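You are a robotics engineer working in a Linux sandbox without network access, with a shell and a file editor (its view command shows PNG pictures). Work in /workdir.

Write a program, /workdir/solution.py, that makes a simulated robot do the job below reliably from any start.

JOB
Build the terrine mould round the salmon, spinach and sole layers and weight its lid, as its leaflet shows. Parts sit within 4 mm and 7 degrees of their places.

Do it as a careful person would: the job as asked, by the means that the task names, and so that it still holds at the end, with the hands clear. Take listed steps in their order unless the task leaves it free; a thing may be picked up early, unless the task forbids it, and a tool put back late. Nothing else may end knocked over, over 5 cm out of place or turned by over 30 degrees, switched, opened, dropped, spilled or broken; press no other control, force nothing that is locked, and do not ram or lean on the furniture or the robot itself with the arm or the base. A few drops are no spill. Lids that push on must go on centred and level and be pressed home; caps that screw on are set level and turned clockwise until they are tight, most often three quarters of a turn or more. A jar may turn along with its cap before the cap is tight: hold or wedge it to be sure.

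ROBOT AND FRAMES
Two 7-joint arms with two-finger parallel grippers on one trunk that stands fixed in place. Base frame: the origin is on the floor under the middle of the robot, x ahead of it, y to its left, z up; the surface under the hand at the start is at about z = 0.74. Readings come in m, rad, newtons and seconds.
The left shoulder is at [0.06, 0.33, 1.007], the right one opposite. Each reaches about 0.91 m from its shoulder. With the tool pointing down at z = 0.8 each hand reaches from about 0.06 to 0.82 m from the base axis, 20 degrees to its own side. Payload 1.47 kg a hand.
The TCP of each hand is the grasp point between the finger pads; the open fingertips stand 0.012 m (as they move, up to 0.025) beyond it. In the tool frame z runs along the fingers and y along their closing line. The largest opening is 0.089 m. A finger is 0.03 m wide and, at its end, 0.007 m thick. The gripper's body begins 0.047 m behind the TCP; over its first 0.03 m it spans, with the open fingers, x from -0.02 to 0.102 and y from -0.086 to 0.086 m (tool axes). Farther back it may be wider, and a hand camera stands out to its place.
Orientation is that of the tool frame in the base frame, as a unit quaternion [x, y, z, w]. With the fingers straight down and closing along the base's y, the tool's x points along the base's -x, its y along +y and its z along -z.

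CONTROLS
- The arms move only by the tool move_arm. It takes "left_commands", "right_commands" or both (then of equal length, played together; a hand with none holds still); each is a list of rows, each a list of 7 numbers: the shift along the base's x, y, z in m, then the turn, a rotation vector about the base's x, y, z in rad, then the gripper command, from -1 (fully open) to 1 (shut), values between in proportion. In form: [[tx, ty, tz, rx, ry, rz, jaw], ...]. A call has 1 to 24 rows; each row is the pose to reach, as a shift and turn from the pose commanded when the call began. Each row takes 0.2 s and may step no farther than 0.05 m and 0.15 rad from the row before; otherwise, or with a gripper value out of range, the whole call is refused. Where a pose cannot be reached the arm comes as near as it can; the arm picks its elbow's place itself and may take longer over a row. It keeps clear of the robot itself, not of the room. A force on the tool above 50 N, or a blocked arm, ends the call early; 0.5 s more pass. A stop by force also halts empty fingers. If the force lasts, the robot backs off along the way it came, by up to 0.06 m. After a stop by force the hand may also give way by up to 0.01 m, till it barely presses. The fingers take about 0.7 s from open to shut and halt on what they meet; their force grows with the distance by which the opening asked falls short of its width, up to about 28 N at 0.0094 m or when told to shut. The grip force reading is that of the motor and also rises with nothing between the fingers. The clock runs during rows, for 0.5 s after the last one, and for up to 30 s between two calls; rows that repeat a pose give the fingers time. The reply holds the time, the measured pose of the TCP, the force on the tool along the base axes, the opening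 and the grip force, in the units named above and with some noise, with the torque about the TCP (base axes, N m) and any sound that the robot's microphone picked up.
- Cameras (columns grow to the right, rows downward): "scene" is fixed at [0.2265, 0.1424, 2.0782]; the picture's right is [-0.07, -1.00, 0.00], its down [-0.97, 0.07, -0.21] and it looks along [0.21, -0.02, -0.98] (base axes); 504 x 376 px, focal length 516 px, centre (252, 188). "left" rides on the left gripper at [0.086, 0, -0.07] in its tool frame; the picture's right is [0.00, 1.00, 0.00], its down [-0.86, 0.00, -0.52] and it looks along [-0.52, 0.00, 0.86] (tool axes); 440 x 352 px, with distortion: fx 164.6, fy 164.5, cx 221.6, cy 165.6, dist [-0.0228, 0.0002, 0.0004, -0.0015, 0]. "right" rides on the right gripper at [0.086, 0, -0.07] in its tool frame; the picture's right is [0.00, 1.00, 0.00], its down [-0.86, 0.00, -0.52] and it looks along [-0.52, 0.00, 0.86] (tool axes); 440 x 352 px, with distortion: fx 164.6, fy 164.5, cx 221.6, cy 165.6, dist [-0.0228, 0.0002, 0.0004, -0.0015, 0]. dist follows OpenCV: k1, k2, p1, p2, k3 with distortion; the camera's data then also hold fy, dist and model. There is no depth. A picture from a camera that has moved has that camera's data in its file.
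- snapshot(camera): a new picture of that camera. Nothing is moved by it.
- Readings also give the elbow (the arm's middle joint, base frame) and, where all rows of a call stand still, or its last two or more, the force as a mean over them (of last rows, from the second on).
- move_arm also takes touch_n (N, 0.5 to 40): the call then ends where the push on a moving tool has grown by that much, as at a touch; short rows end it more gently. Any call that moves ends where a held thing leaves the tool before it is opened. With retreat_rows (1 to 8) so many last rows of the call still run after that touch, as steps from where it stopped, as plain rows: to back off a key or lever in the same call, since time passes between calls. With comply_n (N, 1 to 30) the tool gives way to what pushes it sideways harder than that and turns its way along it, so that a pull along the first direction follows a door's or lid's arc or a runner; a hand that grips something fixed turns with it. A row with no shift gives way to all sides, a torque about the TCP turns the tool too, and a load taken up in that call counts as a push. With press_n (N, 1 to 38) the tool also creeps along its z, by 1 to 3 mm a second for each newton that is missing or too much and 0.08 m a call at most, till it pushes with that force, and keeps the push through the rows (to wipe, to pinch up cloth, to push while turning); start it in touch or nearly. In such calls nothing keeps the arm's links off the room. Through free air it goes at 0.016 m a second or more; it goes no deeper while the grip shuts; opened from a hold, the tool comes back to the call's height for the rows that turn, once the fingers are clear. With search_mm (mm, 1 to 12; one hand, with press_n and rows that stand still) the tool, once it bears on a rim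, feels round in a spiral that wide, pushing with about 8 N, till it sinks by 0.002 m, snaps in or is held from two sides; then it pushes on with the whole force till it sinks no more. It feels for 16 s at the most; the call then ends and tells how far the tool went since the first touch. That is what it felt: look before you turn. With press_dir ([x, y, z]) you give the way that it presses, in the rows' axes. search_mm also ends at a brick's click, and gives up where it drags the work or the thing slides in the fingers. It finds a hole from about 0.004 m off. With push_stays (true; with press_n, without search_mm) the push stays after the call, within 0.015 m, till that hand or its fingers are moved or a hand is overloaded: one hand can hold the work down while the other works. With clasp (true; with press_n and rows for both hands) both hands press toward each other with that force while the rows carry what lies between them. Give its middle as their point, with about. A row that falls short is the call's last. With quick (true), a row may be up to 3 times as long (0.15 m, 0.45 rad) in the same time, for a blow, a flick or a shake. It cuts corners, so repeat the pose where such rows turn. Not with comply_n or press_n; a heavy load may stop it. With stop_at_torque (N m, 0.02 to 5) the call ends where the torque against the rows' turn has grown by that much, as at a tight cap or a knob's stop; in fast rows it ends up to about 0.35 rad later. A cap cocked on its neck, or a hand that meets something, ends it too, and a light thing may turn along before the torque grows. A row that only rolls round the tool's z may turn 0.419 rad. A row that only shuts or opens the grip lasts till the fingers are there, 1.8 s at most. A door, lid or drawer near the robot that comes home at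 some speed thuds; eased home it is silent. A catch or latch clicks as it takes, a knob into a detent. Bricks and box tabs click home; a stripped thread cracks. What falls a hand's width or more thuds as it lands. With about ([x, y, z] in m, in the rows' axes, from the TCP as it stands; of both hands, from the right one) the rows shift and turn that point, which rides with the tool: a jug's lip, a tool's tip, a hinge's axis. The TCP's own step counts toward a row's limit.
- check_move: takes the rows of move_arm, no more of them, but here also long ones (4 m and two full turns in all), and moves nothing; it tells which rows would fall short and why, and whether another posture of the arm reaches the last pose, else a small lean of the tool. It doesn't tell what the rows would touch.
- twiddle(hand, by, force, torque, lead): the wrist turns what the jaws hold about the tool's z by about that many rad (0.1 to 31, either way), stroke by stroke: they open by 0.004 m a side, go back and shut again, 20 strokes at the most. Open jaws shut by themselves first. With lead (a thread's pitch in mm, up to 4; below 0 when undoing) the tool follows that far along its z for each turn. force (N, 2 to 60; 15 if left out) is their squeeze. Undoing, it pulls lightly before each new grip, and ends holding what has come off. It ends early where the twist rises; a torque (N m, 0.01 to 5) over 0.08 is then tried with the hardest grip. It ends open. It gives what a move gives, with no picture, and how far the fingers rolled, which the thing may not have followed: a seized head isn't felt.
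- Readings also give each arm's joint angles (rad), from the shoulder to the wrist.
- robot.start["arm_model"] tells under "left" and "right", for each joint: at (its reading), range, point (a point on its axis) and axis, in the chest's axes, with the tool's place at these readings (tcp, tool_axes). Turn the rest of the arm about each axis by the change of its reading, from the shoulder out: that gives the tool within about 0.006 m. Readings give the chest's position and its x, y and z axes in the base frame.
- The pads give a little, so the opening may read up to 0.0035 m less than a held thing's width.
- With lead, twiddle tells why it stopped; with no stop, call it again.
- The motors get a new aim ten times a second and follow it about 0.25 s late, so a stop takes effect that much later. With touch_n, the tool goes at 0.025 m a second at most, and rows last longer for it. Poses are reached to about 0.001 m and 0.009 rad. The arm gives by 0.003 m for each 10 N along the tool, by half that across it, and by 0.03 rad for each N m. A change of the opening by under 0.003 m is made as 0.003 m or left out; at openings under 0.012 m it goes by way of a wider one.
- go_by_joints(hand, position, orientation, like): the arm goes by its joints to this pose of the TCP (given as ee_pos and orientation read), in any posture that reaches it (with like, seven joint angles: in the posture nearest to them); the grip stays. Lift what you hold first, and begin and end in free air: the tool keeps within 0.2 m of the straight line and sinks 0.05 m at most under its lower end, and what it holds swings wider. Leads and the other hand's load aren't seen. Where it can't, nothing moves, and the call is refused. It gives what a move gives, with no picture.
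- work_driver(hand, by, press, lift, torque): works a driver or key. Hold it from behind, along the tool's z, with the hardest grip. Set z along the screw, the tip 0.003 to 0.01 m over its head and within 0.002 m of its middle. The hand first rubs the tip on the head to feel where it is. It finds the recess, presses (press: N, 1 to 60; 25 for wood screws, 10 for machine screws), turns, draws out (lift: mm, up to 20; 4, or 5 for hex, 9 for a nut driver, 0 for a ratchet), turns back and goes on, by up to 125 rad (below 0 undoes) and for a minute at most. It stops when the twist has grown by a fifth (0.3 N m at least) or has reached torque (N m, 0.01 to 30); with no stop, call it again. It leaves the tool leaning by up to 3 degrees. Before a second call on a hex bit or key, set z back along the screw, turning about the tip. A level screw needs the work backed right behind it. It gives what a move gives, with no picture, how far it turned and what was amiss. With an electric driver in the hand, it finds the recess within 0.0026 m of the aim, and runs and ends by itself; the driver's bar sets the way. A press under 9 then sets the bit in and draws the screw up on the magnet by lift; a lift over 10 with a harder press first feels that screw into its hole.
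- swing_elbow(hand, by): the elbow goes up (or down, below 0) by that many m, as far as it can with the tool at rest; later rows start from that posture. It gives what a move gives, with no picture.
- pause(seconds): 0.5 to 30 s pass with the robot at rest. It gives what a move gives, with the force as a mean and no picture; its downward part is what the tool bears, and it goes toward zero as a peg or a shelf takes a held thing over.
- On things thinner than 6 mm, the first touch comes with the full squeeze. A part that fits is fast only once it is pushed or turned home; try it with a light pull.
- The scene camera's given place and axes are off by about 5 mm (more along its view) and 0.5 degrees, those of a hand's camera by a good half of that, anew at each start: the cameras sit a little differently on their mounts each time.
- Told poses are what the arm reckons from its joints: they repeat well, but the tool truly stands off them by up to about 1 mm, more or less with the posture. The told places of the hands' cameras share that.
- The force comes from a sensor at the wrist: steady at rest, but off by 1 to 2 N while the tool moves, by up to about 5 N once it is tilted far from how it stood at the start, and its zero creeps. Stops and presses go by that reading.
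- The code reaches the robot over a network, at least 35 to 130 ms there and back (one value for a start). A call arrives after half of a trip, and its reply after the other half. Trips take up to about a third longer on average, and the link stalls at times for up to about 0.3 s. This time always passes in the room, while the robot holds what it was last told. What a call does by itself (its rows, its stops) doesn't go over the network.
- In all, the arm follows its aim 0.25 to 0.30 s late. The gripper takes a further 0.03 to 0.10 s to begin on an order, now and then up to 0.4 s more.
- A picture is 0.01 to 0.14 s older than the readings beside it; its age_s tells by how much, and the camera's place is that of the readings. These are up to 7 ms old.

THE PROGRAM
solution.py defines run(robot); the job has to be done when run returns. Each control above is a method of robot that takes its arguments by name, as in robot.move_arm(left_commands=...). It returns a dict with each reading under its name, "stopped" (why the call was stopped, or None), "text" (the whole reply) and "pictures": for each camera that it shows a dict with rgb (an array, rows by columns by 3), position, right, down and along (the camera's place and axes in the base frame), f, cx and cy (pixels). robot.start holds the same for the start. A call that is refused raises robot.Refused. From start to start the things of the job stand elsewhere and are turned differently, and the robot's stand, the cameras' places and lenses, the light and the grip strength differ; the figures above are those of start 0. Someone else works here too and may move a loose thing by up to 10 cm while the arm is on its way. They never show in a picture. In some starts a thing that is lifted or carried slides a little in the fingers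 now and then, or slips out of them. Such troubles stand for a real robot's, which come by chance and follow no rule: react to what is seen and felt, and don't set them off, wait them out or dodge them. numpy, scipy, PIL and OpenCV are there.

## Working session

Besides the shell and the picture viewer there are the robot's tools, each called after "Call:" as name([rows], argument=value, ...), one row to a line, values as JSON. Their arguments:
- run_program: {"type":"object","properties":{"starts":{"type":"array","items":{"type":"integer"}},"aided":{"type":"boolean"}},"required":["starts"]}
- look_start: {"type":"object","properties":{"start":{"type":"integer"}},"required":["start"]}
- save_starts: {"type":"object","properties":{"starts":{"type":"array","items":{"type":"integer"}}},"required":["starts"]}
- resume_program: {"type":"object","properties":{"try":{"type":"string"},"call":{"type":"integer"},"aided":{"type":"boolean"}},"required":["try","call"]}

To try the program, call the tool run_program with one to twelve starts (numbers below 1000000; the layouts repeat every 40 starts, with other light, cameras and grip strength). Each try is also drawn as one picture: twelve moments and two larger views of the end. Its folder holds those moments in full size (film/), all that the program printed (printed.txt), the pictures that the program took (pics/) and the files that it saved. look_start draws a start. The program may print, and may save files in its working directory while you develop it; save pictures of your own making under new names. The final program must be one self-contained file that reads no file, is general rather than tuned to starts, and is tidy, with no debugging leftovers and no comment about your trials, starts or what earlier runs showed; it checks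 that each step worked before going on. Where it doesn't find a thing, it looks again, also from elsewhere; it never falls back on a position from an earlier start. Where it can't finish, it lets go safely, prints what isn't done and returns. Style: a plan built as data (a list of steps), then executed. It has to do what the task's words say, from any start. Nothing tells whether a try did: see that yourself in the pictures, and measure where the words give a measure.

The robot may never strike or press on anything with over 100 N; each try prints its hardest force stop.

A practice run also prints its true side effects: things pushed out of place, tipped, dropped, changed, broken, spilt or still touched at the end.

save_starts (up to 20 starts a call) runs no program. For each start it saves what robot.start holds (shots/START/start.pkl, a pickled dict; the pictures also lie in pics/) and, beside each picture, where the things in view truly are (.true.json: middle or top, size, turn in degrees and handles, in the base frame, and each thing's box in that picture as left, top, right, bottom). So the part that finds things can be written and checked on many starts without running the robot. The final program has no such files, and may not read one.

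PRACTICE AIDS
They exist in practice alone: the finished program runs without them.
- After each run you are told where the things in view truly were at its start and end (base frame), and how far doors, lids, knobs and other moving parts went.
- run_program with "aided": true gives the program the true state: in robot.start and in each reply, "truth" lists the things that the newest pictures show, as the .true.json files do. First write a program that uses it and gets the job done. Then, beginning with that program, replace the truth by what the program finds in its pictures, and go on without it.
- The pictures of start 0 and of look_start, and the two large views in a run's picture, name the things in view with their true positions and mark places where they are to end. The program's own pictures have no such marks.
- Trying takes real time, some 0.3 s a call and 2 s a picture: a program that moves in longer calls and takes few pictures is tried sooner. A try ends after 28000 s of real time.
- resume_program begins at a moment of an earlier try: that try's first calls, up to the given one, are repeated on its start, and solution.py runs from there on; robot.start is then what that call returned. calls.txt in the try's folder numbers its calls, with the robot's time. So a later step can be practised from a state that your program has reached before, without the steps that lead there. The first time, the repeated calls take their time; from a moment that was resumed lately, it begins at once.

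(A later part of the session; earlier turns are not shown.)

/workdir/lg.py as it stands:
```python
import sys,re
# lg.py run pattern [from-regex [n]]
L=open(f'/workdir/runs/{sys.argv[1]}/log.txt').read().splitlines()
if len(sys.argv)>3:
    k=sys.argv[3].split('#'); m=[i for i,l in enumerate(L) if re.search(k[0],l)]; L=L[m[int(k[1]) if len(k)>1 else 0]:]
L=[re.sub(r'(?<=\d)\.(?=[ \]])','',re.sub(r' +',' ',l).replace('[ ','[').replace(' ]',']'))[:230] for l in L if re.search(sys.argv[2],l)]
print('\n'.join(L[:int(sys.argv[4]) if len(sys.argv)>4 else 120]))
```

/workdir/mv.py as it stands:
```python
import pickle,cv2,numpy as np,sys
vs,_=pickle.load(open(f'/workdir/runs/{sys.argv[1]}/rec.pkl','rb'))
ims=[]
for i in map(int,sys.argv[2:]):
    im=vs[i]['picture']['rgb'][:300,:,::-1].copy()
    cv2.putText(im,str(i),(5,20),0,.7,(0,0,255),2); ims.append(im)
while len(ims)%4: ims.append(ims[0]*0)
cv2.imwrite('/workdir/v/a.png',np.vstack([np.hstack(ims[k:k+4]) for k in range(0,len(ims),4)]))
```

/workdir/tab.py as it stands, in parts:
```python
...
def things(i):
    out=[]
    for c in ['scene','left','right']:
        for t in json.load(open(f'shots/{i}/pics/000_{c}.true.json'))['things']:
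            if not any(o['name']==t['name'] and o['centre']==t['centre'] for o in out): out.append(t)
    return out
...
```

Call:
run_program(starts=[42,61,68,45,52,58,60,69,73,76,78,79])

```text
start 42: the program ran to its end; ended at 412 s after 248 calls; force stops 0; side effects: none; picture: runs/022_start42/film.png
truly, at the start (base frame, m): mould base middle [0.693, -0.087, 0.749], turned -177.0 degrees; long wall middle [0.612, 0.12, 0.785], turned -109.0 degrees; end wall middle [0.582, 0.178, 0.785], turned -109.0 degrees; wall clamp middle [0.801, 0.161, 0.757], turned -155.0 degrees; long wall middle [0.657, 0.104, 0.785], turned -109.0 degrees; end wall middle [0.552, 0.093, 0.785], turned -109.0 degrees; wall clamp middle [0.496, 0.071, 0.761], turned -34.0 degrees; salmon layer middle [0.627, -0.349, 0.752], turned -90.0 degrees; spinach layer middle [0.705, -0.35, 0.752], turned -90.0 degrees; sole layer middle [0.549, -0.349, 0.752], turned -90.0 degrees; press lid middle [0.514, -0.123, 0.759], turned -76.0 degrees; press weight middle [0.816, -0.302, 0.755], turned -177.0 degrees; press weight middle [0.756, -0.21, 0.755], turned 66.0 degrees; wood chip cup middle [0.524, 0.537, 0.75], turned -90.0 degrees; sardine middle [0.533, 0.673, 0.752], turned -90.0 degrees; spirit burner middle [0.606, 0.537, 0.758], turned -90.0 degrees
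truly, at the end (base frame, m): mould base middle [0.693, -0.087, 0.749], turned -177.0 degrees; long wall middle [0.694, -0.116, 0.785], turned -177.0 degrees; end wall middle [0.619, -0.091, 0.785], turned 93.0 degrees; wall clamp middle [0.801, 0.161, 0.757], turned -155.0 degrees; long wall middle [0.692, -0.058, 0.785], turned -177.0 degrees; end wall middle [0.552, 0.093, 0.785], turned -109.0 degrees; wall clamp middle [0.496, 0.071, 0.761], turned -35.0 degrees; sole layer middle [0.693, -0.086, 0.8], turned 4.0 degrees; press lid middle [0.514, -0.123, 0.759], turned -76.0 degrees; press weight middle [0.816, -0.302, 0.755], turned -177.0 degrees; press weight middle [0.756, -0.21, 0.755], turned 66.0 degrees; wire rack middle [0.556, 0.39, 0.755], turned -90.0 degrees; fillet tray middle [0.627, -0.349, 0.744], turned -90.0 degrees; drip plate middle [0.716, 0.395, 0.757], turned -90.0 degrees
Stopped, as no grip takes the end wall to its place. Not done: end wall, clamp, lid, weight

start 61: the program ran to its end; ended at 656 s after 403 calls; force stops 0; side effects: none; picture: runs/022_start61/film.png
truly, at the start (base frame, m): mould base middle [0.68, 0.031, 0.749], turned -111.0 degrees; long wall middle [0.677, 0.269, 0.785], turned -94.0 degrees; end wall middle [0.633, 0.318, 0.785], turned -94.0 degrees; wall clamp middle [0.477, 0.37, 0.757], turned -178.0 degrees; long wall middle [0.725, 0.266, 0.785], turned -94.0 degrees; end wall middle [0.626, 0.228, 0.785], turned -94.0 degrees; wall clamp middle [0.503, 0.166, 0.757], turned 30.0 degrees; salmon layer middle [0.624, -0.228, 0.752], turned -91.0 degrees; spinach layer middle [0.702, -0.23, 0.752], turned -91.0 degrees; sole layer middle [0.546, -0.226, 0.752], turned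 -91.0 degrees; press lid middle [0.55, 0.039, 0.759], turned -87.0 degrees; press weight middle [0.829, 0.111, 0.755], turned -26.0 degrees; press weight middle [0.839, -0.053, 0.755], turned -11.0 degrees; fillet tray middle [0.624, -0.228, 0.744], turned -91.0 degrees; draining rack middle [0.653, 0.271, 0.75], turned -94.0 degrees
truly, at the end (base frame, m): mould base middle [0.68, 0.031, 0.749], turned -111.0 degrees; long wall middle [0.707, 0.02, 0.785], turned -111.0 degrees; end wall middle [0.654, -0.039, 0.785], turned 160.0 degrees; wall clamp middle [0.706, 0.1, 0.817], turned -111.0 degrees; long wall middle [0.653, 0.041, 0.785], turned 69.0 degrees; end wall middle [0.707, 0.1, 0.785], turned 159.0 degrees; wall clamp middle [0.653, -0.039, 0.817], turned 70.0 degrees; press lid middle [0.68, 0.03, 0.827], turned 69.0 degrees; press weight middle [0.666, -0.005, 0.833], turned 29.0 degrees; press weight middle [0.694, 0.065, 0.833], turned 36.0 degrees; wire rack middle [0.556, 0.54, 0.755], turned -90.0 degrees; wood chip cup middle [0.524, 0.687, 0.75], turned -90.0 degrees; spirit burner middle [0.606, 0.687, 0.758], turned -90.0 degrees; draining rack middle [0.653, 0.271, 0.75], turned -94.0 degrees; fillet tray middle [0.624, -0.228, 0.744], turned -91.0 degrees; drip plate middle [0.716, 0.545, 0.757], turned -90.0 degrees
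The mould is built.

start 68: the program ran to its end; ended at 647 s after 399 calls; force stops 0; side effects: none; picture: runs/022_start68/film.png
truly, at the start (base frame, m): mould base middle [0.518, 0.02, 0.749], turned -91.0 degrees; long wall middle [0.49, 0.249, 0.785], turned -89.0 degrees; end wall middle [0.442, 0.293, 0.785], turned -89.0 degrees; wall clamp middle [0.628, 0.277, 0.757], turned -78.0 degrees; long wall middle [0.538, 0.249, 0.785], turned -89.0 degrees; end wall middle [0.443, 0.203, 0.785], turned -89.0 degrees; wall clamp middle [0.341, 0.227, 0.757], turned 173.0 degrees; salmon layer middle [0.467, -0.211, 0.752], turned -81.0 degrees; spinach layer middle [0.544, -0.199, 0.752], turned -81.0 degrees; sole layer middle [0.39, -0.222, 0.752], turned -81.0 degrees; press lid middle [0.382, 0.007, 0.759], turned -122.0 degrees; press weight middle [0.691, 0.064, 0.755], turned 73.0 degrees; press weight middle [0.674, -0.021, 0.755], turned -36.0 degrees; fillet tray middle [0.467, -0.211, 0.744], turned -81.0 degrees; draining rack middle [0.466, 0.248, 0.75], turned -89.0 degrees; wire rack middle [0.406, 0.54, 0.755], turned -90.0 degrees
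truly, at the end (base frame, m): mould base middle [0.518, 0.02, 0.749], turned -91.0 degrees; long wall middle [0.489, 0.021, 0.785], turned 89.0 degrees; end wall middle [0.518, -0.055, 0.785], turned 179.0 degrees; wall clamp middle [0.519, 0.095, 0.817], turned -90.0 degrees; long wall middle [0.548, 0.02, 0.785], turned -91.0 degrees; end wall middle [0.52, 0.094, 0.785], turned 179.0 degrees; wall clamp middle [0.518, -0.055, 0.817], turned -91.0 degrees; press lid middle [0.518, 0.021, 0.827], turned -91.0 degrees; press weight middle [0.518, 0.059, 0.833], turned 147.0 degrees; press weight middle [0.518, -0.017, 0.833], turned 151.0 degrees; wire rack middle [0.406, 0.54, 0.755], turned -90.0 degrees; drip plate middle [0.566, 0.545, 0.757], turned -90.0 degrees; wood chip cup middle [0.374, 0.687, 0.75], turned -90.0 degrees; draining rack middle [0.466, 0.248, 0.75], turned -89.0 degrees; fillet tray middle [0.467, -0.211, 0.744], turned -81.0 degrees; press ram middle [0.561, -0.678, 0.789], turned -90.0 degrees
The mould is built.

start 45: the program ran to its end; ended at 668 s after 397 calls; force stops 0; side effects: none; picture: runs/022_start45/film.png
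truly, at the start (base frame, m): mould base middle [0.462, -0.117, 0.749], turned -127.0 degrees; long wall middle [0.47, 0.115, 0.785], turned -90.0 degrees; end wall middle [0.422, 0.16, 0.785], turned -90.0 degrees; wall clamp middle [0.6, 0.102, 0.757], turned 178.0 degrees; long wall middle [0.518, 0.115, 0.785], turned -90.0 degrees; end wall middle [0.422, 0.07, 0.785], turned -90.0 degrees; wall clamp middle [0.297, 0.092, 0.757], turned 38.0 degrees; salmon layer middle [0.423, -0.364, 0.752], turned -94.0 degrees; spinach layer middle [0.5, -0.37, 0.752], turned -94.0 degrees; sole layer middle [0.345, -0.358, 0.752], turned -94.0 degrees; press lid middle [0.314, -0.115, 0.759], turned 91.0 degrees; press weight middle [0.614, -0.068, 0.755], turned -117.0 degrees; press weight middle [0.619, -0.162, 0.755], turned -25.0 degrees; fillet tray middle [0.423, -0.364, 0.744], turned -94.0 degrees; draining rack middle [0.446, 0.115, 0.75], turned -90.0 degrees; fish terrine leaflet middle [0.798, -0.035, 0.873], turned -82.0 degrees
truly, at the end (base frame, m): mould base middle [0.462, -0.117, 0.749], turned -127.0 degrees; long wall middle [0.44, -0.1, 0.785], turned 53.0 degrees; end wall middle [0.418, -0.177, 0.785], turned 143.0 degrees; wall clamp middle [0.508, -0.058, 0.817], turned 54.0 degrees; long wall middle [0.485, -0.135, 0.785], turned -127.0 degrees; end wall middle [0.507, -0.058, 0.785], turned 143.0 degrees; wall clamp middle [0.419, -0.177, 0.817], turned 54.0 degrees; press lid middle [0.463, -0.118, 0.827], turned -126.0 degrees; press weight middle [0.485, -0.087, 0.833], turned 124.0 degrees; press weight middle [0.44, -0.148, 0.833], turned -134.0 degrees; spirit burner middle [0.406, 0.537, 0.758], turned -90.0 degrees; wood chip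 cup middle [0.324, 0.537, 0.75], turned -90.0 degrees; wire rack middle [0.356, 0.39, 0.755], turned -90.0 degrees; fillet tray middle [0.423, -0.364, 0.744], turned -94.0 degrees; drip plate middle [0.516, 0.395, 0.757], turned -90.0 degrees; sardine middle [0.333, 0.673, 0.752], turned -90.0 degrees
The mould is built.

start 52: the program ran to its end; ended at 741 s after 434 calls; force stops 0; side effects: none; picture: runs/022_start52/film.png
truly, at the start (base frame, m): mould base middle [0.635, -0.092, 0.749], turned 92.0 degrees; long wall middle [0.594, 0.186, 0.785], turned -112.0 degrees; end wall middle [0.566, 0.246, 0.785], turned -112.0 degrees; wall clamp middle [0.464, 0.28, 0.757], turned -35.0 degrees; long wall middle [0.638, 0.168, 0.785], turned -112.0 degrees; end wall middle [0.532, 0.163, 0.785], turned -112.0 degrees; wall clamp middle [0.472, 0.122, 0.761], turned -51.0 degrees; salmon layer middle [0.628, -0.322, 0.752], turned -93.0 degrees; spinach layer middle [0.706, -0.325, 0.752], turned -93.0 degrees; sole layer middle [0.55, -0.318, 0.752], turned -93.0 degrees; press lid middle [0.505, -0.028, 0.759], turned -103.0 degrees; press weight middle [0.76, 0.01, 0.755], turned 17.0 degrees; press weight middle [0.769, -0.107, 0.755], turned -162.0 degrees; draining rack middle [0.572, 0.195, 0.75], turned -112.0 degrees; fillet tray middle [0.628, -0.322, 0.744], turned -93.0 degrees; wire rack middle [0.506, 0.44, 0.755], turned -90.0 degrees
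truly, at the end (base frame, m): mould base middle [0.635, -0.092, 0.749], turned 92.0 degrees; long wall middle [0.664, -0.091, 0.785], turned 92.0 degrees; end wall middle [0.632, -0.018, 0.785], turned -178.0 degrees; wall clamp middle [0.632, -0.017, 0.817], turned 92.0 degrees; long wall middle [0.606, -0.093, 0.785], turned 92.0 degrees; end wall middle [0.638, -0.167, 0.785], turned -177.0 degrees; wall clamp middle [0.638, -0.167, 0.817], turned -88.0 degrees; sole layer middle [0.636, -0.092, 0.8], turned -87.0 degrees; press lid middle [0.635, -0.091, 0.827], turned -88.0 degrees; press weight middle [0.634, -0.053, 0.833], turned 94.0 degrees; press weight middle [0.637, -0.129, 0.833], turned 125.0 degrees; wire rack middle [0.506, 0.44, 0.755], turned -90.0 degrees; wood chip cup middle [0.474, 0.587, 0.75], turned -90.0 degrees; drip plate middle [0.666, 0.445, 0.757], turned -90.0 degrees; fillet tray middle [0.628, -0.322, 0.744], turned -93.0 degrees; draining rack middle [0.572, 0.195, 0.75], turned -112.0 degrees
Once more: the right arm was stopped: stopped in row 4 (right hand): the held thing left the tool; the commanded pose is now the measured one
The mould is built.

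start 58: the program ran to its end; ended at 699 s after 426 calls; force stops 0; side effects: none; picture: runs/022_start58/film.png
truly, at the start (base frame, m): mould base middle [0.611, 0.029, 0.749], turned -95.0 degrees; long wall middle [0.584, 0.303, 0.785], turned -105.0 degrees; end wall middle [0.549, 0.36, 0.785], turned -105.0 degrees; wall clamp middle [0.47, 0.139, 0.757], turned -45.0 degrees; long wall middle [0.63, 0.291, 0.785], turned -105.0 degrees; end wall middle [0.525, 0.273, 0.785], turned -105.0 degrees; wall clamp middle [0.411, 0.272, 0.757], turned 179.0 degrees; salmon layer middle [0.52, -0.218, 0.752], turned -91.0 degrees; spinach layer middle [0.598, -0.22, 0.752], turned -91.0 degrees; sole layer middle [0.442, -0.216, 0.752], turned -91.0 degrees; press lid middle [0.449, 0.0, 0.759], turned -1.0 degrees; press weight middle [0.704, -0.179, 0.755], turned -113.0 degrees; press weight middle [0.736, 0.144, 0.755], turned -171.0 degrees; fillet tray middle [0.52, -0.218, 0.744], turned -91.0 degrees; draining rack middle [0.56, 0.31, 0.75], turned -105.0 degrees; wire rack middle [0.456, 0.54, 0.755], turned -90.0 degrees
truly, at the end (base frame, m): mould base middle [0.611, 0.029, 0.749], turned -95.0 degrees; long wall middle [0.582, 0.031, 0.785], turned 85.0 degrees; end wall middle [0.605, -0.046, 0.785], turned 175.0 degrees; wall clamp middle [0.619, 0.103, 0.817], turned 85.0 degrees; long wall middle [0.64, 0.026, 0.785], turned -95.0 degrees; end wall middle [0.619, 0.103, 0.785], turned 175.0 degrees; wall clamp middle [0.605, -0.046, 0.817], turned -95.0 degrees; press lid middle [0.612, 0.028, 0.827], turned 85.0 degrees; press weight middle [0.615, 0.065, 0.833], turned 160.0 degrees; press weight middle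 [0.608, -0.009, 0.833], turned 78.0 degrees; wire rack middle [0.456, 0.54, 0.755], turned -90.0 degrees; draining rack middle [0.56, 0.31, 0.75], turned -105.0 degrees; drip plate middle [0.616, 0.545, 0.757], turned -90.0 degrees; fillet tray middle [0.52, -0.218, 0.744], turned -91.0 degrees; press ram middle [0.611, -0.678, 0.789], turned -90.0 degrees
The mould is built.

start 60: the program ran to its end; ended at 679 s after 427 calls; force stops 0; side effects: none; picture: runs/022_start60/film.png
truly, at the start (base frame, m): mould base middle [0.656, -0.023, 0.749], turned -91.0 degrees; long wall middle [0.663, 0.218, 0.785], turned -83.0 degrees; end wall middle [0.61, 0.257, 0.785], turned -83.0 degrees; wall clamp middle [0.51, 0.259, 0.761], turned -92.0 degrees; long wall middle [0.71, 0.223, 0.785], turned -83.0 degrees; end wall middle [0.62, 0.168, 0.785], turned -83.0 degrees; wall clamp middle [0.538, 0.114, 0.761], turned -35.0 degrees; salmon layer middle [0.656, -0.279, 0.752], turned -89.0 degrees; spinach layer middle [0.734, -0.277, 0.752], turned -89.0 degrees; sole layer middle [0.578, -0.28, 0.752], turned -89.0 degrees; press lid middle [0.508, -0.051, 0.759], turned -54.0 degrees; press weight middle [0.807, 0.157, 0.755], turned -28.0 degrees; press weight middle [0.792, 0.008, 0.755], turned 84.0 degrees; draining rack middle [0.639, 0.215, 0.75], turned -83.0 degrees; wire rack middle [0.556, 0.49, 0.755], turned -90.0 degrees; fillet tray middle [0.656, -0.279, 0.744], turned -89.0 degrees
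truly, at the end (base frame, m): mould base middle [0.656, -0.023, 0.749], turned -91.0 degrees; long wall middle [0.627, -0.022, 0.785], turned 89.0 degrees; end wall middle [0.655, -0.098, 0.785], turned 179.0 degrees; wall clamp middle [0.658, 0.051, 0.817], turned -92.0 degrees; long wall middle [0.685, -0.024, 0.785], turned 89.0 degrees; end wall middle [0.659, 0.051, 0.785], turned 179.0 degrees; wall clamp middle [0.654, -0.097, 0.817], turned 88.0 degrees; press lid middle [0.656, -0.024, 0.827], turned 89.0 degrees; press weight middle [0.656, -0.061, 0.833], turned -119.0 degrees; press weight middle [0.657, 0.014, 0.833], turned 1.0 degrees; wire rack middle [0.556, 0.49, 0.755], turned -90.0 degrees; wood chip cup middle [0.524, 0.637, 0.75], turned -90.0 degrees; spirit burner middle [0.606, 0.637, 0.758], turned -90.0 degrees; drip plate middle [0.716, 0.495, 0.757], turned -90.0 degrees; fillet tray middle [0.656, -0.279, 0.744], turned -89.0 degrees; draining rack middle [0.639, 0.215, 0.75], turned -83.0 degrees
The mould is built.

start 69: the program ran to its end; ended at 635 s after 397 calls; force stops 0; side effects: none; picture: runs/022_start69/film.png
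truly, at the start (base frame, m): mould base middle [0.491, -0.092, 0.749], turned 93.0 degrees; long wall middle [0.559, 0.194, 0.785], turned -116.0 degrees; end wall middle [0.535, 0.255, 0.785], turned -116.0 degrees; wall clamp middle [0.365, 0.284, 0.757], turned 20.0 degrees; long wall middle [0.602, 0.173, 0.785], turned -116.0 degrees; end wall middle [0.496, 0.174, 0.785], turned -116.0 degrees; wall clamp middle [0.611, 0.035, 0.757], turned -79.0 degrees; salmon layer middle [0.486, -0.31, 0.752], turned -90.0 degrees; spinach layer middle [0.564, -0.31, 0.752], turned -90.0 degrees; sole layer middle [0.408, -0.31, 0.752], turned -90.0 degrees; press lid middle [0.354, 0.104, 0.759], turned 101.0 degrees; press weight middle [0.658, -0.308, 0.755], turned 174.0 degrees; press weight middle [0.598, -0.078, 0.755], turned 174.0 degrees; draining rack middle [0.537, 0.204, 0.75], turned -116.0 degrees; fillet tray middle [0.486, -0.31, 0.744], turned -90.0 degrees; drip plate middle [0.566, 0.445, 0.757], turned -90.0 degrees
truly, at the end (base frame, m): mould base middle [0.491, -0.092, 0.749], turned 93.0 degrees; long wall middle [0.462, -0.094, 0.785], turned 93.0 degrees; end wall middle [0.495, -0.167, 0.785], turned -177.0 degrees; wall clamp middle [0.487, -0.017, 0.817], turned 93.0 degrees; long wall middle [0.52, -0.091, 0.785], turned -87.0 degrees; end wall middle [0.487, -0.018, 0.785], turned -177.0 degrees; wall clamp middle [0.496, -0.167, 0.817], turned 93.0 degrees; press lid middle [0.49, -0.093, 0.827], turned 93.0 degrees; press weight middle [0.488, -0.056, 0.833], turned 117.0 degrees; press weight middle [0.493, -0.13, 0.833], turned -69.0 degrees; wire rack middle [0.406, 0.44, 0.755], turned -90.0 degrees; wood chip cup middle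 [0.374, 0.587, 0.75], turned -90.0 degrees; spirit burner middle [0.456, 0.587, 0.758], turned -90.0 degrees; drip plate middle [0.566, 0.445, 0.757], turned -90.0 degrees; fillet tray middle [0.486, -0.31, 0.744], turned -90.0 degrees; draining rack middle [0.537, 0.204, 0.75], turned -116.0 degrees
The mould is built.

start 73: the program ran to its end; ended at 683 s after 408 calls; force stops 0; side effects: none; picture: runs/022_start73/film.png
truly, at the start (base frame, m): mould base middle [0.657, -0.145, 0.749], turned -40.0 degrees; long wall middle [0.62, 0.115, 0.785], turned -90.0 degrees; end wall middle [0.572, 0.16, 0.785], turned -90.0 degrees; wall clamp middle [0.727, 0.169, 0.757], turned -7.0 degrees; long wall middle [0.668, 0.115, 0.785], turned -90.0 degrees; end wall middle [0.572, 0.07, 0.785], turned -90.0 degrees; wall clamp middle [0.45, -0.017, 0.757], turned -37.0 degrees; salmon layer middle [0.675, -0.365, 0.752], turned -90.0 degrees; spinach layer middle [0.753, -0.364, 0.752], turned -90.0 degrees; sole layer middle [0.597, -0.365, 0.752], turned -90.0 degrees; press lid middle [0.472, -0.138, 0.759], turned 62.0 degrees; press weight middle [0.754, 0.07, 0.755], turned -146.0 degrees; press weight middle [0.743, 0.004, 0.755], turned -109.0 degrees; draining rack middle [0.596, 0.115, 0.75], turned -90.0 degrees; wire rack middle [0.506, 0.39, 0.755], turned -90.0 degrees; fillet tray middle [0.675, -0.365, 0.744], turned -90.0 degrees
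truly, at the end (base frame, m): mould base middle [0.657, -0.145, 0.749], turned -40.0 degrees; long wall middle [0.675, -0.123, 0.785], turned 140.0 degrees; end wall middle [0.6, -0.097, 0.785], turned -131.0 degrees; wall clamp middle [0.6, -0.097, 0.817], turned 139.0 degrees; long wall middle [0.638, -0.167, 0.785], turned 139.0 degrees; end wall middle [0.713, -0.193, 0.785], turned 49.0 degrees; wall clamp middle [0.714, -0.193, 0.817], turned 140.0 degrees; sole layer middle [0.657, -0.145, 0.8], turned -39.0 degrees; press lid middle [0.657, -0.145, 0.827], turned 140.0 degrees; press weight middle [0.629, -0.121, 0.833], turned 135.0 degrees; press weight middle [0.686, -0.169, 0.833], turned 15.0 degrees; wood chip cup middle [0.474, 0.537, 0.75], turned -90.0 degrees; wire rack middle [0.506, 0.39, 0.755], turned -90.0 degrees; spirit burner middle [0.556, 0.537, 0.758], turned -90.0 degrees; sardine middle [0.483, 0.673, 0.752], turned -90.0 degrees; sardine tray middle [0.511, 0.673, 0.744], turned -90.0 degrees
The mould is built.

start 76: the program ran to its end; ended at 732 s after 432 calls; force stops 0; side effects: none; picture: runs/022_start76/film.png
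truly, at the start (base frame, m): mould base middle [0.609, -0.024, 0.749], turned -92.0 degrees; long wall middle [0.648, 0.24, 0.785], turned -92.0 degrees; end wall middle [0.602, 0.287, 0.785], turned -92.0 degrees; wall clamp middle [0.466, 0.104, 0.757], turned -29.0 degrees; long wall middle [0.696, 0.239, 0.785], turned -92.0 degrees; end wall middle [0.599, 0.197, 0.785], turned -92.0 degrees; wall clamp middle [0.463, 0.245, 0.757], turned -164.0 degrees; salmon layer middle [0.654, -0.258, 0.752], turned -85.0 degrees; spinach layer middle [0.731, -0.251, 0.752], turned -85.0 degrees; sole layer middle [0.576, -0.265, 0.752], turned -85.0 degrees; press lid middle [0.481, -0.037, 0.759], turned 91.0 degrees; press weight middle [0.809, 0.152, 0.755], turned 13.0 degrees; press weight middle [0.706, -0.113, 0.755], turned -114.0 degrees; draining rack middle [0.624, 0.241, 0.75], turned -92.0 degrees; fillet tray middle [0.654, -0.258, 0.744], turned -85.0 degrees; wire rack middle [0.506, 0.49, 0.755], turned -90.0 degrees
truly, at the end (base frame, m): mould base middle [0.609, -0.024, 0.749], turned -92.0 degrees; long wall middle [0.579, -0.023, 0.785], turned 88.0 degrees; end wall middle [0.607, -0.099, 0.785], turned 178.0 degrees; wall clamp middle [0.605, -0.099, 0.817], turned 87.0 degrees; long wall middle [0.638, -0.025, 0.785], turned -92.0 degrees; end wall middle [0.612, 0.05, 0.785], turned 178.0 degrees; wall clamp middle [0.612, 0.05, 0.817], turned -92.0 degrees; press lid middle [0.609, -0.024, 0.827], turned 88.0 degrees; press weight middle [0.61, 0.013, 0.833], turned 101.0 degrees; press weight middle [0.607, -0.062, 0.833], turned 162.0 degrees; wire rack middle [0.506, 0.49, 0.755], turned -90.0 degrees; wood chip cup middle [0.474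, 0.637, 0.75], turned -90.0 degrees; spirit burner middle [0.556, 0.637, 0.758], turned -90.0 degrees; drip plate middle [0.666, 0.495, 0.757], turned -90.0 degrees; draining rack middle [0.624, 0.241, 0.75], turned -92.0 degrees; fillet tray middle [0.654, -0.258, 0.744], turned -85.0 degrees
Once more: the right arm was stopped: stopped in row 6 (right hand): the held thing left the tool; the commanded pose is now the measured one
The mould is built.

start 78: the program ran to its end; ended at 1024 s after 564 calls; force stops 0; side effects: none; picture: runs/022_start78/film.png
truly, at the start (base frame, m): mould base middle [0.519, -0.142, 0.749], turned -84.0 degrees; long wall middle [0.455, 0.103, 0.785], turned -89.0 degrees; end wall middle [0.407, 0.147, 0.785], turned -89.0 degrees; wall clamp middle [0.605, 0.128, 0.757], turned 43.0 degrees; long wall middle [0.503, 0.103, 0.785], turned -89.0 degrees; end wall middle [0.408, 0.057, 0.785], turned -89.0 degrees; wall clamp middle [0.279, 0.141, 0.757], turned 133.0 degrees; salmon layer middle [0.421, -0.367, 0.752], turned -89.0 degrees; spinach layer middle [0.499, -0.365, 0.752], turned -89.0 degrees; sole layer middle [0.343, -0.368, 0.752], turned -89.0 degrees; press lid middle [0.401, -0.183, 0.759], turned 78.0 degrees; press weight middle [0.62, 0.046, 0.755], turned 131.0 degrees; press weight middle [0.69, -0.357, 0.755], turned -31.0 degrees; draining rack middle [0.431, 0.102, 0.75], turned -89.0 degrees; fillet tray middle [0.421, -0.367, 0.744], turned -89.0 degrees; fish terrine leaflet middle [0.766, -0.091, 0.873], turned -88.0 degrees
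truly, at the end (base frame, m): mould base middle [0.519, -0.142, 0.749], turned -84.0 degrees; long wall middle [0.49, -0.145, 0.785], turned 96.0 degrees; end wall middle [0.527, -0.216, 0.785], turned 6.0 degrees; wall clamp middle [0.512, -0.068, 0.817], turned 95.0 degrees; long wall middle [0.548, -0.14, 0.785], turned -84.0 degrees; end wall middle [0.511, -0.068, 0.785], turned -175.0 degrees; wall clamp middle [0.526, -0.216, 0.817], turned -84.0 degrees; press lid middle [0.519, -0.143, 0.827], turned 96.0 degrees; press weight middle [0.523, -0.18, 0.833], turned 69.0 degrees; press weight middle [0.516, -0.106, 0.833], turned 95.0 degrees; spirit burner middle [0.406, 0.537, 0.758], turned -90.0 degrees; wood chip cup middle [0.324, 0.537, 0.75], turned -90.0 degrees; wire rack middle [0.356, 0.39, 0.755], turned -90.0 degrees; fillet tray middle [0.421, -0.367, 0.744], turned -89.0 degrees; drip plate middle [0.516, 0.395, 0.757], turned -90.0 degrees; sardine middle [0.333, 0.673, 0.752], turned -90.0 degrees
Once more: the end wall has slid to the fingertips
Once more: the fingers met something beside the weight
Once more: the fingers met something beside the weight
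Once more: the fingers met something beside the weight
Once more: the fingers met something beside the weight
The mould is built.

start 79: the program ran to its end; ended at 696 s after 431 calls; force stops 0; side effects: none; picture: runs/022_start79/film.png
truly, at the start (base frame, m): mould base middle [0.652, -0.136, 0.749], turned -94.0 degrees; long wall middle [0.671, 0.134, 0.785], turned -83.0 degrees; end wall middle [0.618, 0.172, 0.785], turned -83.0 degrees; wall clamp middle [0.461, 0.179, 0.757], turned 68.0 degrees; long wall middle [0.719, 0.14, 0.785], turned -83.0 degrees; end wall middle [0.63, 0.083, 0.785], turned -83.0 degrees; wall clamp middle [0.517, 0.012, 0.757], turned -4.0 degrees; salmon layer middle [0.619, -0.352, 0.752], turned -91.0 degrees; spinach layer middle [0.697, -0.354, 0.752], turned -91.0 degrees; sole layer middle [0.541, -0.35, 0.752], turned -91.0 degrees; press lid middle [0.485, -0.159, 0.759], turned -3.0 degrees; press weight middle [0.763, -0.047, 0.755], turned -130.0 degrees; press weight middle [0.507, -0.072, 0.755], turned -162.0 degrees; draining rack middle [0.648, 0.13, 0.75], turned -83.0 degrees; fillet tray middle [0.619, -0.352, 0.744], turned -91.0 degrees; wire rack middle [0.506, 0.39, 0.755], turned -90.0 degrees
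truly, at the end (base frame, m): mould base middle [0.652, -0.136, 0.749], turned -94.0 degrees; long wall middle [0.681, -0.138, 0.785], turned -94.0 degrees; end wall middle [0.658, -0.061, 0.785], turned 176.0 degrees; wall clamp middle [0.658, -0.061, 0.817], turned 86.0 degrees; long wall middle [0.623, -0.134, 0.785], turned -94.0 degrees; end wall middle [0.646, -0.21, 0.785], turned 176.0 degrees; wall clamp middle [0.646, -0.21, 0.817], turned 86.0 degrees; sole layer middle [0.652, -0.137, 0.8], turned -93.0 degrees; press lid middle [0.651, -0.136, 0.827], turned -94.0 degrees; press weight middle [0.649, -0.173, 0.833], turned 135.0 degrees; press weight middle [0.654, -0.099, 0.833], turned 157.0 degrees; wood chip cup middle [0.474, 0.537, 0.75], turned -90.0 degrees; wire rack middle [0.506, 0.39, 0.755], turned -90.0 degrees; spirit burner middle [0.556, 0.537, 0.758], turned -90.0 degrees; sardine middle [0.483, 0.673, 0.752], turned -90.0 degrees; sardine tray middle [0.511, 0.673, 0.744], turned -90.0 degrees
The mould is built.
```

```bash
cd /workdir; python3 lg.py 022_start42 'CHOOSE|TROUBLE|^locate|rack|calib' | cut -c1-150; echo; python3 lg.py 022_start78 'CHOOSE|TROUBLE|^locate|INSPECT|look|heard|TOUCH' 'CHOOSE end' 200 | cut -c1-170 | awk '/look/{printf "%s ",$2; next}{print}'
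```

```text
calibrate right [693.6 -85.7 740] 0.74 [-2.2 0.6 2.6] [0.7 -1.4 -0.8]
calibrate left [694.5 -85 739.9] 0.78 [3.3 -0.9 -4] [2.2 -2.5 2]
locate tray [628.3 -348.6 743.2] tilt 0 90 0.44
locate salmon layer [628.3 -348.9 752.8] tilt 0 89 0.58
locate spinach layer [707.2 -348.8 752.6] tilt 0 89 0.56
locate sole layer [550.6 -348.9 752.6] tilt 0 90 0.69
 candidate 0 rack [590.2 130 750.3] tilt 0 0.0 0.27 0.57 0.41
 candidate 1 rack [627.7 117.2 750.2] tilt 0 0.0 0.16 0.31 0.2
 candidate 2 rack [544.4 145.6 750.3] tilt 0 0.0 0.15 0.29 0.18
locate rack [590.2 130 750.3] tilt 0 -109 0.41
rack [590 129.6 740.7] -109 0.6437645747274316
locate clamp [802.7 163.2 756.7] tilt 1 116 0.65
locate clamp [496.6 71.8 762.4] tilt 6 55 0.55
locate weight [817.1 -300.7 754.8] tilt 0 15 0.66
locate weight [757.1 -207.5 754.7] tilt 0 0 0.58
locate lid [515.4 -121.5 759.3] tilt 0 104 0.6
CHOOSE salmon layer [628.3 -348.9 744.3] [0 0 18] right cost 0.1 tilt 0 depth 14.5 lean 0.0 at [0 0 17]
CHOOSE spinach layer [707.2 -348.8 744.1] [0 0 35] right cost 0.2 tilt 0 depth 14.5 lean 0.0 at [0 0 17]
CHOOSE spinach layer [695.6 -86 775.1] [0 0 35] right cost 0.0 tilt 0 depth 14.5 lean 0.0 at [0 0 17]
CHOOSE sole layer [550.6 -348.9 744.1] [0 0 52] right cost 0.0 tilt 0 depth 14.5 lean 0.0 at [0 0 17]
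CHOOSE long wall [612.6 121.8 748.7] [0 -29.1 8] right cost 1.5 tilt 10 depth 17 lean 0.0 at [0 0 74]
CHOOSE long wall [658 106.2 748.7] [0 29.1 8] right cost 2.0 tilt 15 depth 17 lean 0.0 at [0 0 74]
CHOOSE end wall [581.9 180 748.6] [-74.5 0 8] left cost 1.5 tilt 10 depth 23 lean 0.0 at [0 0 74]

CHOOSE end wall [409 56.7 748.5] [74.5 0 8] left cost 0.9 tilt 0 depth 23 lean 0.0 at [0 0 74]
51 52 53 54 55 56 57 INSPECT end wall 0.79 [0.3 0 -0.5 6.9] -2.0 1.08/0.55
CHOOSE end wall [407.7 146.7 748.3] [-74.5 0 8] right cost 1.0 tilt 0 depth 23 lean 0.0 at [0 0 74]
58 59 60 TROUBLE the end wall has slid to the fingertips
 move r 15 [407.1 146.6 823.7] err [0.3 -0 20] [-3 -6 0] F [-0.3 0.3 0.2] w 3.7/25.6 t 383.1 stopped in row 3 (right hand): TOUCH; the 
61 62 63 64 65 66 locate end wall [407.7 146.7 784.4] tilt 0 90 0.61
CHOOSE end wall [407.8 146.7 747.4] [-74.5 0 8] right cost 1.0 tilt 0 depth 23 lean 0.0 at [0 0 74]
67 68 69 70 71 72 73 INSPECT end wall 0.95 [-0.4 -0.3 -0.3 2.4] 0.0 1.22/0.81
CHOOSE clamp [606.2 127.9 740.8] [74.5 0 60] left cost 0.1 tilt 0 depth 21 lean 0 at [0 0 34]
74 75 76 77 78  move l 10 [512.8 -69 834.5] err [0.2 -0.5 3.2] [4 3 -5] F [0.4 0.8 0.6] w 11.5/27.3 t 528.5 stopped in row 6 (left hand): TOUCH; the c
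79 80 INSPECT clamp 0.91 [-0.6 0.1 0.3 7.8] 0.0 1.26/0.66
CHOOSE clamp [280.8 141 741.6] [-74.5 0 60] right cost 0.2 tilt 0 depth 21 lean 0 at [0 0 34]
81 82 83 84 85  move r 10 [526.7 -216.8 835.4] err [0.4 0.4 3.4] [-8 5 5] F [-0.6 0.4 -0.3] w 11.5/28.9 t 583.8 stopped in row 6 (right hand): TOUCH; the 
86 87 INSPECT clamp 0.84 [0.2 0.2 0.5 3.7] -1.0 1.26/0.50
CHOOSE lid [401.3 -182.6 740] [0 0 69] left cost 0.0 tilt 0 depth 24 lean 0.0 at [0 0 38]
88 89 90 91 92 93  move l 10 [520 -143.5 844.4] err [0.2 -0.6 3.2] [0 -1 -3] F [-0.1 0.6 0.4] w 8.1/27.9 t 633.0 stopped in row 7 (left hand): TOUCH; the c
94 95 INSPECT lid 0.88 [-0.9 -0.1 0.2 7] 0.0 1.50/0.82
CHOOSE weight [621.4 45.5 740.1] [-37.5 0 79] right cost 0.1 tilt 0 depth 23 lean 0.0 at [0 0 30]
96 97 98 99 100  move r 10 [523.4 -179.9 847.5] err [0.1 0.1 2.5] [0 -1 -2] F [-0.2 0.2 -3.1] w 38.1/28.0 t 690.9 stopped in row 9 (right hand): TOUCH; the 
101 102 INSPECT weight 0.76 [-1 -0.1 -0.5 3.2] 0.0 1.11/0.60
CHOOSE weight [689.6 -358.2 739.9] [37.5 0 79] right cost 0.6 tilt 5 depth 23 lean 0.0 at [0 0 30]
103 104  move r 10 [691.5 -357.9 774.8] err [0.3 -0.6 9.2] [2 1 -2] F [-0.5 0.3 -0.9] w 54.4/0.0 t 714.4 stopped in row 8 (right hand): TOUCH; the 
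TROUBLE the fingers met something beside the weight
105 106 107 108 109 110 locate weight [690.6 -357.4 753.8] tilt 0 15 0.7
CHOOSE weight [690.5 -357.4 740.1] [37.5 0 79] right cost 0.6 tilt 5 depth 23 lean 0.0 at [0 0 30]
111 112  move r 10 [691.5 -357.7 774.5] err [0.3 0.5 6] [2 7 3] F [-0.5 0.2 -0.8] w 54.4/0.0 t 766.5 stopped in row 9 (right hand): TOUCH; the 
TROUBLE the fingers met something beside the weight
113 114 115 116 117 118 locate weight [690.5 -357.4 753.8] tilt 0 15 0.69
CHOOSE weight [690.6 -357.5 740.1] [37.5 0 79] right cost 0.6 tilt 5 depth 23 lean 0.0 at [0 0 30]
119 120  move r 10 [691.3 -357.9 774.5] err [-0.2 0.1 3.2] [3 3 -2] F [-0.4 0 -1] w 54.4/0.0 t 818.8 stopped in row 9 (right hand): TOUCH; the 
TROUBLE the fingers met something beside the weight
121 122 123 124 125 126 locate weight [690.4 -357.3 754] tilt 0 15 0.72
127 128 129 130 131 132 locate weight [689.8 -358.3 754.4] tilt 0 15 0.77
133 134 135 locate weight [690.4 -357.4 754.1] tilt 1 15 0.72
CHOOSE weight [690.4 -357.3 740.1] [37.5 0 79] right cost 0.6 tilt 5 depth 23 lean 0.0 at [0 0 30]
136 137  move r 10 [691.3 -357.7 774.5] err [0 0.5 2.1] [1 3 -8] F [-0.3 0 -1.5] w 54.4/0.1 t 925.5 stopped in row 10 (right hand): TOUCH; the
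TROUBLE the fingers met something beside the weight
138 139 140 141 142 143 locate weight [690.5 -357.4 753.9] tilt 0 15 0.7
CHOOSE weight [690.5 -357.5 740.1] [37.5 0 79] right cost 0.6 tilt 5 depth 23 lean 0.0 at [0 0 30]
144 145 146 147 148  move r 10 [515.9 -105.2 848.6] err [0.7 -0 2.2] [2 8 -2] F [-0.5 0 -3.5] w 38.1/28.2 t 1010.2 stopped in row 8 (right hand): TOUCH; the 
149 150 INSPECT weight 0.73 [-1.3 -1 -0.3 2.5] 0.0 0.99/0.73
```

```bash
cd /workdir && python3 mv.py 022_start78 103 104 108 109 110 144 145 146; python3 lg.py 022_start78 '.' 'CHOOSE weight#1' 22 | cut -c1-200;  python3 lg.py 022_start78 '.' 'CHOOSE weight#5' 22 | cut -c1-200
```

```text
CHOOSE weight [689.6 -358.2 739.9] [37.5 0 79] right cost 0.6 tilt 5 depth 23 lean 0.0 at [0 0 30]
 move r 2 [445 -149.5 895.9] err [0.1 0.1 0.2] [-1 1 1] F [-0.4 0.1 -0.8] w 54.4/0.1 t 702.5 
 move r 3 [445 -149.5 944.8] err [0.3 0.2 0.5] [-1 -1 1] F [-0.5 -0.1 -0.9] w 54.4/0.0 t 703.7 
 joints r [732.7 -383.1 945] err [1.2 -0.1 0.4] q [-0.2 1 0.3 0.5 -0.2 1.7 -2.7] t 707.9 
 move r 5 [732.7 -383.1 832.2] err [-0.2 -0.2 -0.6] [2 1 -2] F [-0.4 0.1 -0.8] w 54.4/0.0 t 709.5 
 off [-0.4 -0 -0.3] [3 0 -2]
 look 103 fit# 196
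sight weight [690.7 -357.4 739.8] [1.1 0.8 -0.1] [-0.3 -0.5 0] 0.92
 move r 3 [691.4 -357.8 832] err [-0.1 -0.7 0.7] [2 0 -2] F [-0.5 0.1 -0.6] w 54.4/0.1 t 710.7 
 move r 4 [691.4 -357.8 801] err [-0.3 0.2 0.3] [2 0 -2] F [-0.4 0 -0.6] w 54.4/0.0 t 712.1 
 off [-0.2 0 0.2] [3 0 -2]
 look 104 fit# 198
sight weight [690.8 -357.5 739.6] [0.1 -0.1 -0.2] [-0.4 -0.9 0] 0.85
 move r 10 [691.5 -357.9 774.8] err [0.3 -0.6 9.2] [2 1 -2] F [-0.5 0.3 -0.9] w 54.4/0.0 t 714.4 stopped in row 8 (right hand): TOUCH; the 
TROUBLE the fingers met something beside the weight
 move r 2 [691.4 -357.8 784] err [0.4 -0.7 0] [1 0 -1] F [-0.4 0.2 -1] w 54.4/0.2 t 715.4 
 move r 5 [691.4 -357.9 809] err [-0.7 -0.5 0.2] [2 2 -1] F [0 0.3 -0.7] w 54.4/0.1 t 716.9 
 move r 3 [691.4 -357.9 844] err [0.2 -0.3 0.8] [1 0 -1] F [-0.3 -0.1 -0.4] w 54.4/0.0 t 718.1 
 move r 2 [691.4 -357.9 844] err [0.2 -0.4 0.6] [1 0 7] F [-0.3 -0.2 -0.7] w 88.4/0.1 t 719.3 
 move r 6 [691.4 -357.9 944.4] err [0.4 0 0.4] [1 0 7] F [-0.3 -0.2 -0.6] w 88.4/0.0 t 721.1 
 joints r [548.9 -102.9 945] err [0.5 -0.8 0] q [0.4 0.2 0.1 1.8 -0 1.1 -2.5] t 722.6 
 off [-0 -0.1 -0] [1 2 0]
CHOOSE weight [690.5 -357.5 740.1] [37.5 0 79] right cost 0.6 tilt 5 depth 23 lean 0.0 at [0 0 30]
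 move r 2 [642 -360.3 945.3] err [0.1 0 0] [0 0 0] F [0.1 0.1 -1.2] w 54.4/0.1 t 972.3 
 joints r [732.6 -382.4 945] err [0.8 -1 -0.5] q [-0.2 1 0.3 0.5 -0.2 1.7 -2.6] t 977.1 
 move r 5 [733.6 -382.5 832.3] err [-0.2 0.4 0.3] [0 0 1] F [-0.3 0.3 -1.4] w 54.4/0.0 t 978.7 
 off [-0.4 0.5 0.6] [1 1 2]
 look 144 fit# 349
sight weight [690.8 -357.7 739.8] [0.3 -0.2 -0.3] [-9.5 -14 -0] 0.97
 move r 3 [691.1 -357.6 832] err [-0.1 0.5 -0.1] [-6 -4 -3] F [0.2 0.3 -1.2] w 54.4/0.1 t 980.1 
 move r 4 [690.7 -357.2 801] err [-0.3 0.4 0.3] [-6 -4 -3] F [-0.2 0.2 -1.3] w 54.4/0.0 t 981.5 
 off [-0.1 0 0.2] [-5 -4 -3]
 look 145 fit# 351
sight weight [691 -357.8 739.6] [0.2 -0.1 -0.2] [-2.1 -4.3 0] 0.88
 move r 10 [691.1 -357.6 774.9] err [-0.9 0.1 0] [-4 0 -3] F [-0.1 0.5 -1.4] w 54.4/0.0 t 984.2 
 move r 3 [691.1 -357.7 771.9] err [0.1 0.2 0.2] [-2 0 -3] F [-0.5 0.3 -0.9] w 54.4/0.0 t 985.4 
 move r 2 [691.1 -357.7 771.9] err [0.1 0.1 0.1] [-2 -2 -1] F [0.1 0 -1.2] w 38.1/28.0 t 986.6 
 off [0 0.4 0.2] [-1 -1 -3]
 look 146 fit# 353
slip [-0.1 0.3 -0.2] [-0.3 -1.6 2.7] w 38.1/28.0
 move r 4 [691.2 -357.4 792] err [-0.2 0.2 0.3] [6 3 -1] F [-0.3 0.2 -3.9] w 38.1/27.7 t 988.1 
 move r 6 [691.2 -357.4 904.5] err [-0.3 -0.2 0.1] [6 3 -1] F [0.2 0.4 -3.7] w 38.1/28.2 t 989.9 
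 move r 20 [590.8 -212.9 904.7] err [-0.4 -0.7 -0.1] [-5 -1 5] F [-0.1 0.1 -3.6] w 38.1/27.8 t 994.5 
 move r 16 [515.6 -104.5 904.8] err [0.5 -0.2 -0.3] [-4 -1 6] F [-0.3 0.4 -3.8] w 38.1/27.8 t 998.2 
```

View /workdir/v/a.png

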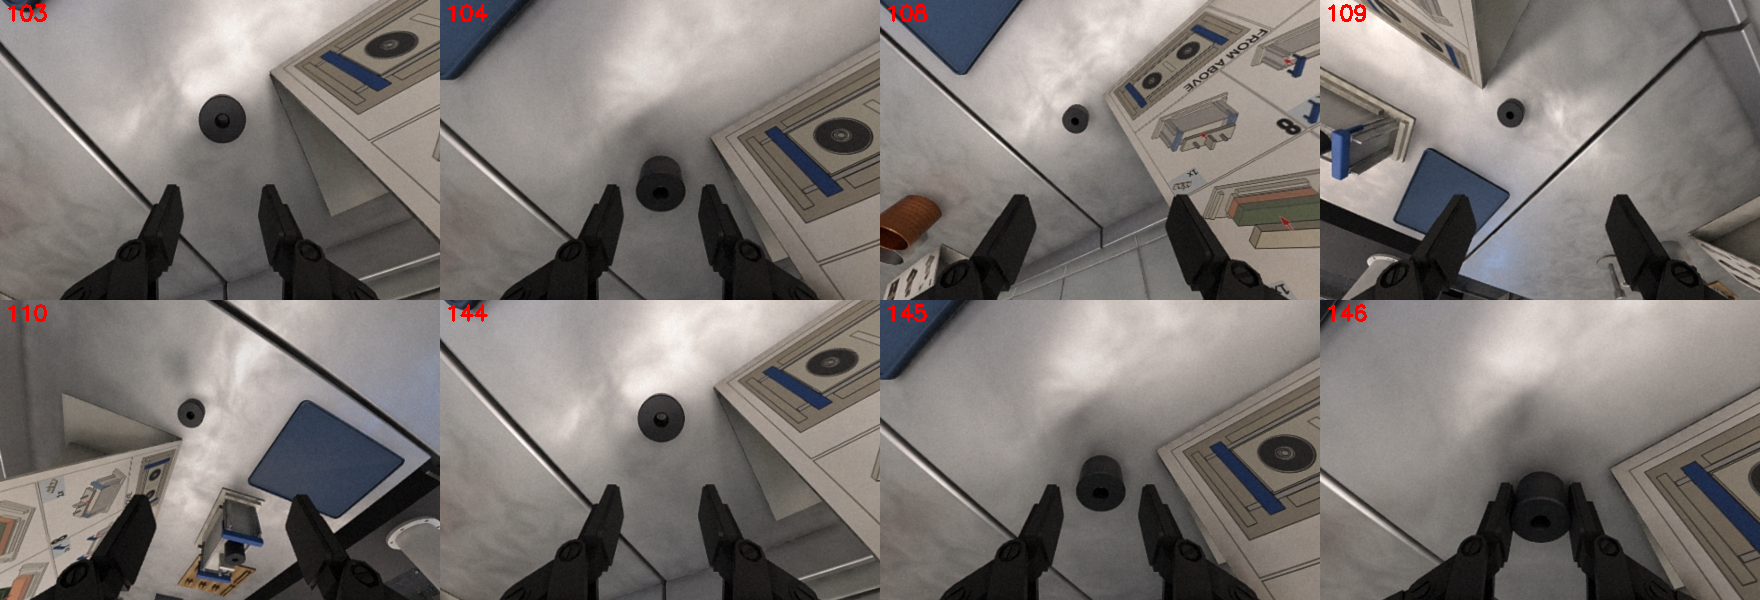

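```bash
cd /workdir && cat tab.py | head -30; python3 - <<'E'
import glob,json,numpy as np,tab
for i in range(40):
    T=tab.things(i)
    L=[t for t in T if 'leaflet' in t['name'] and 'terrine' in t['name']]
    if i==0 or (L and i<3): print([t for t in T if 'leaflet' in t['name']])
    base=[t for t in T if t['name']=='mould base']
    print(i,[(np.round(t['centre'],3).tolist(),t['yaw'],t.get('tilt')) for t in L], base[0]['centre'] if base else None)
E
```

```text
import json,pickle,numpy as np
from collections import defaultdict
def things(i):
    out=[]
    for c in ['scene','left','right']:
        for t in json.load(open(f'shots/{i}/pics/000_{c}.true.json'))['things']:
            if not any(o['name']==t['name'] and o['centre']==t['centre'] for o in out): out.append(t)
    return out
if __name__=='__main__':
    names=defaultdict(set)
    for i in range(40):
        T=things(i)
        d=pickle.load(open(f'shots/{i}/start.pkl','rb'))
        s=f'{i:2d} '
        for n in ['mould base','draining rack','fillet tray','press lid','wall clamp','press weight']:
            for t in T:
                if t['name']==n: s+=f"{n.split()[-1][:3]} {t['centre'][0]:.2f},{t['centre'][1]:.2f},{t['yaw']:.0f}"+(f"T{t['tilt']}" if t['tilt'] else '')+'|'
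        print(s)
        for t in T: names[t['name']].add((tuple(t['size']),t['foot_top_z'][0]))
    for k,v in names.items(): print(k,v)
    for i in range(40):
        d=pickle.load(open(f'shots/{i}/start.pkl','rb'))
        p=d['pictures']
        print(i,d['left_ee_pos'],d['right_ee_pos'],p['scene']['position'],p['scene']['f'],p['scene']['rgb'].shape,p['left']['f'],p['left']['cx'],p['left']['cy'],p['right']['f'],p['left']['dist'][:2], d['chest position'])
[]
0 [] [0.581, 0.084, 0.749]
1 [] [0.623, -0.115, 0.749]
2 [] [0.693, -0.087, 0.749]
3 [] [0.538, 0.089, 0.749]
4 [] [0.661, -0.092, 0.749]
5 [] [0.462, -0.117, 0.749]
6 [] [0.577, -0.014, 0.749]
7 [] [0.641, -0.118, 0.749]
8 [] [0.618, -0.016, 0.749]
9 [] [0.586, 0.025, 0.749]
10 [] [0.525, 0.016, 0.749]
11 [] [0.572, -0.118, 0.749]
12 [] [0.635, -0.092, 0.749]
13 [] [0.618, -0.041, 0.749]
14 [] [0.634, 0.008, 0.749]
15 [] [0.619, -0.017, 0.749]
16 [] [0.644, -0.089, 0.749]
17 [] [0.569, 0.024, 0.749]
18 [] [0.611, 0.029, 0.749]
19 [] [0.586, 0.075, 0.749]
20 [] [0.656, -0.023, 0.749]
21 [] [0.68, 0.031, 0.749]
22 [] [0.589, 0.016, 0.749]
23 [] [0.527, 0.084, 0.749]
24 [] [0.644, 0.025, 0.749]
25 [] [0.643, -0.022, 0.749]
26 [] [0.685, 0.031, 0.749]
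27 [] [0.56, 0.065, 0.749]
28 [] [0.518, 0.02, 0.749]
29 [([0.856, -0.041, 0.873], -83.0, 0)] [0.491, -0.092, 0.749]
30 [] [0.655, -0.019, 0.749]
31 [] [0.588, -0.034, 0.749]
32 [] [0.542, -0.092, 0.749]
33 [] [0.657, -0.145, 0.749]
34 [] [0.534, 0.002, 0.749]
35 [] [0.499, -0.14, 0.749]
36 [] [0.609, -0.024, 0.749]
37 [] [0.649, 0.039, 0.749]
38 [([0.766, -0.091, 0.873], -88.0, 0)] [0.519, -0.142, 0.749]
39 [] [0.652, -0.136, 0.749]
```

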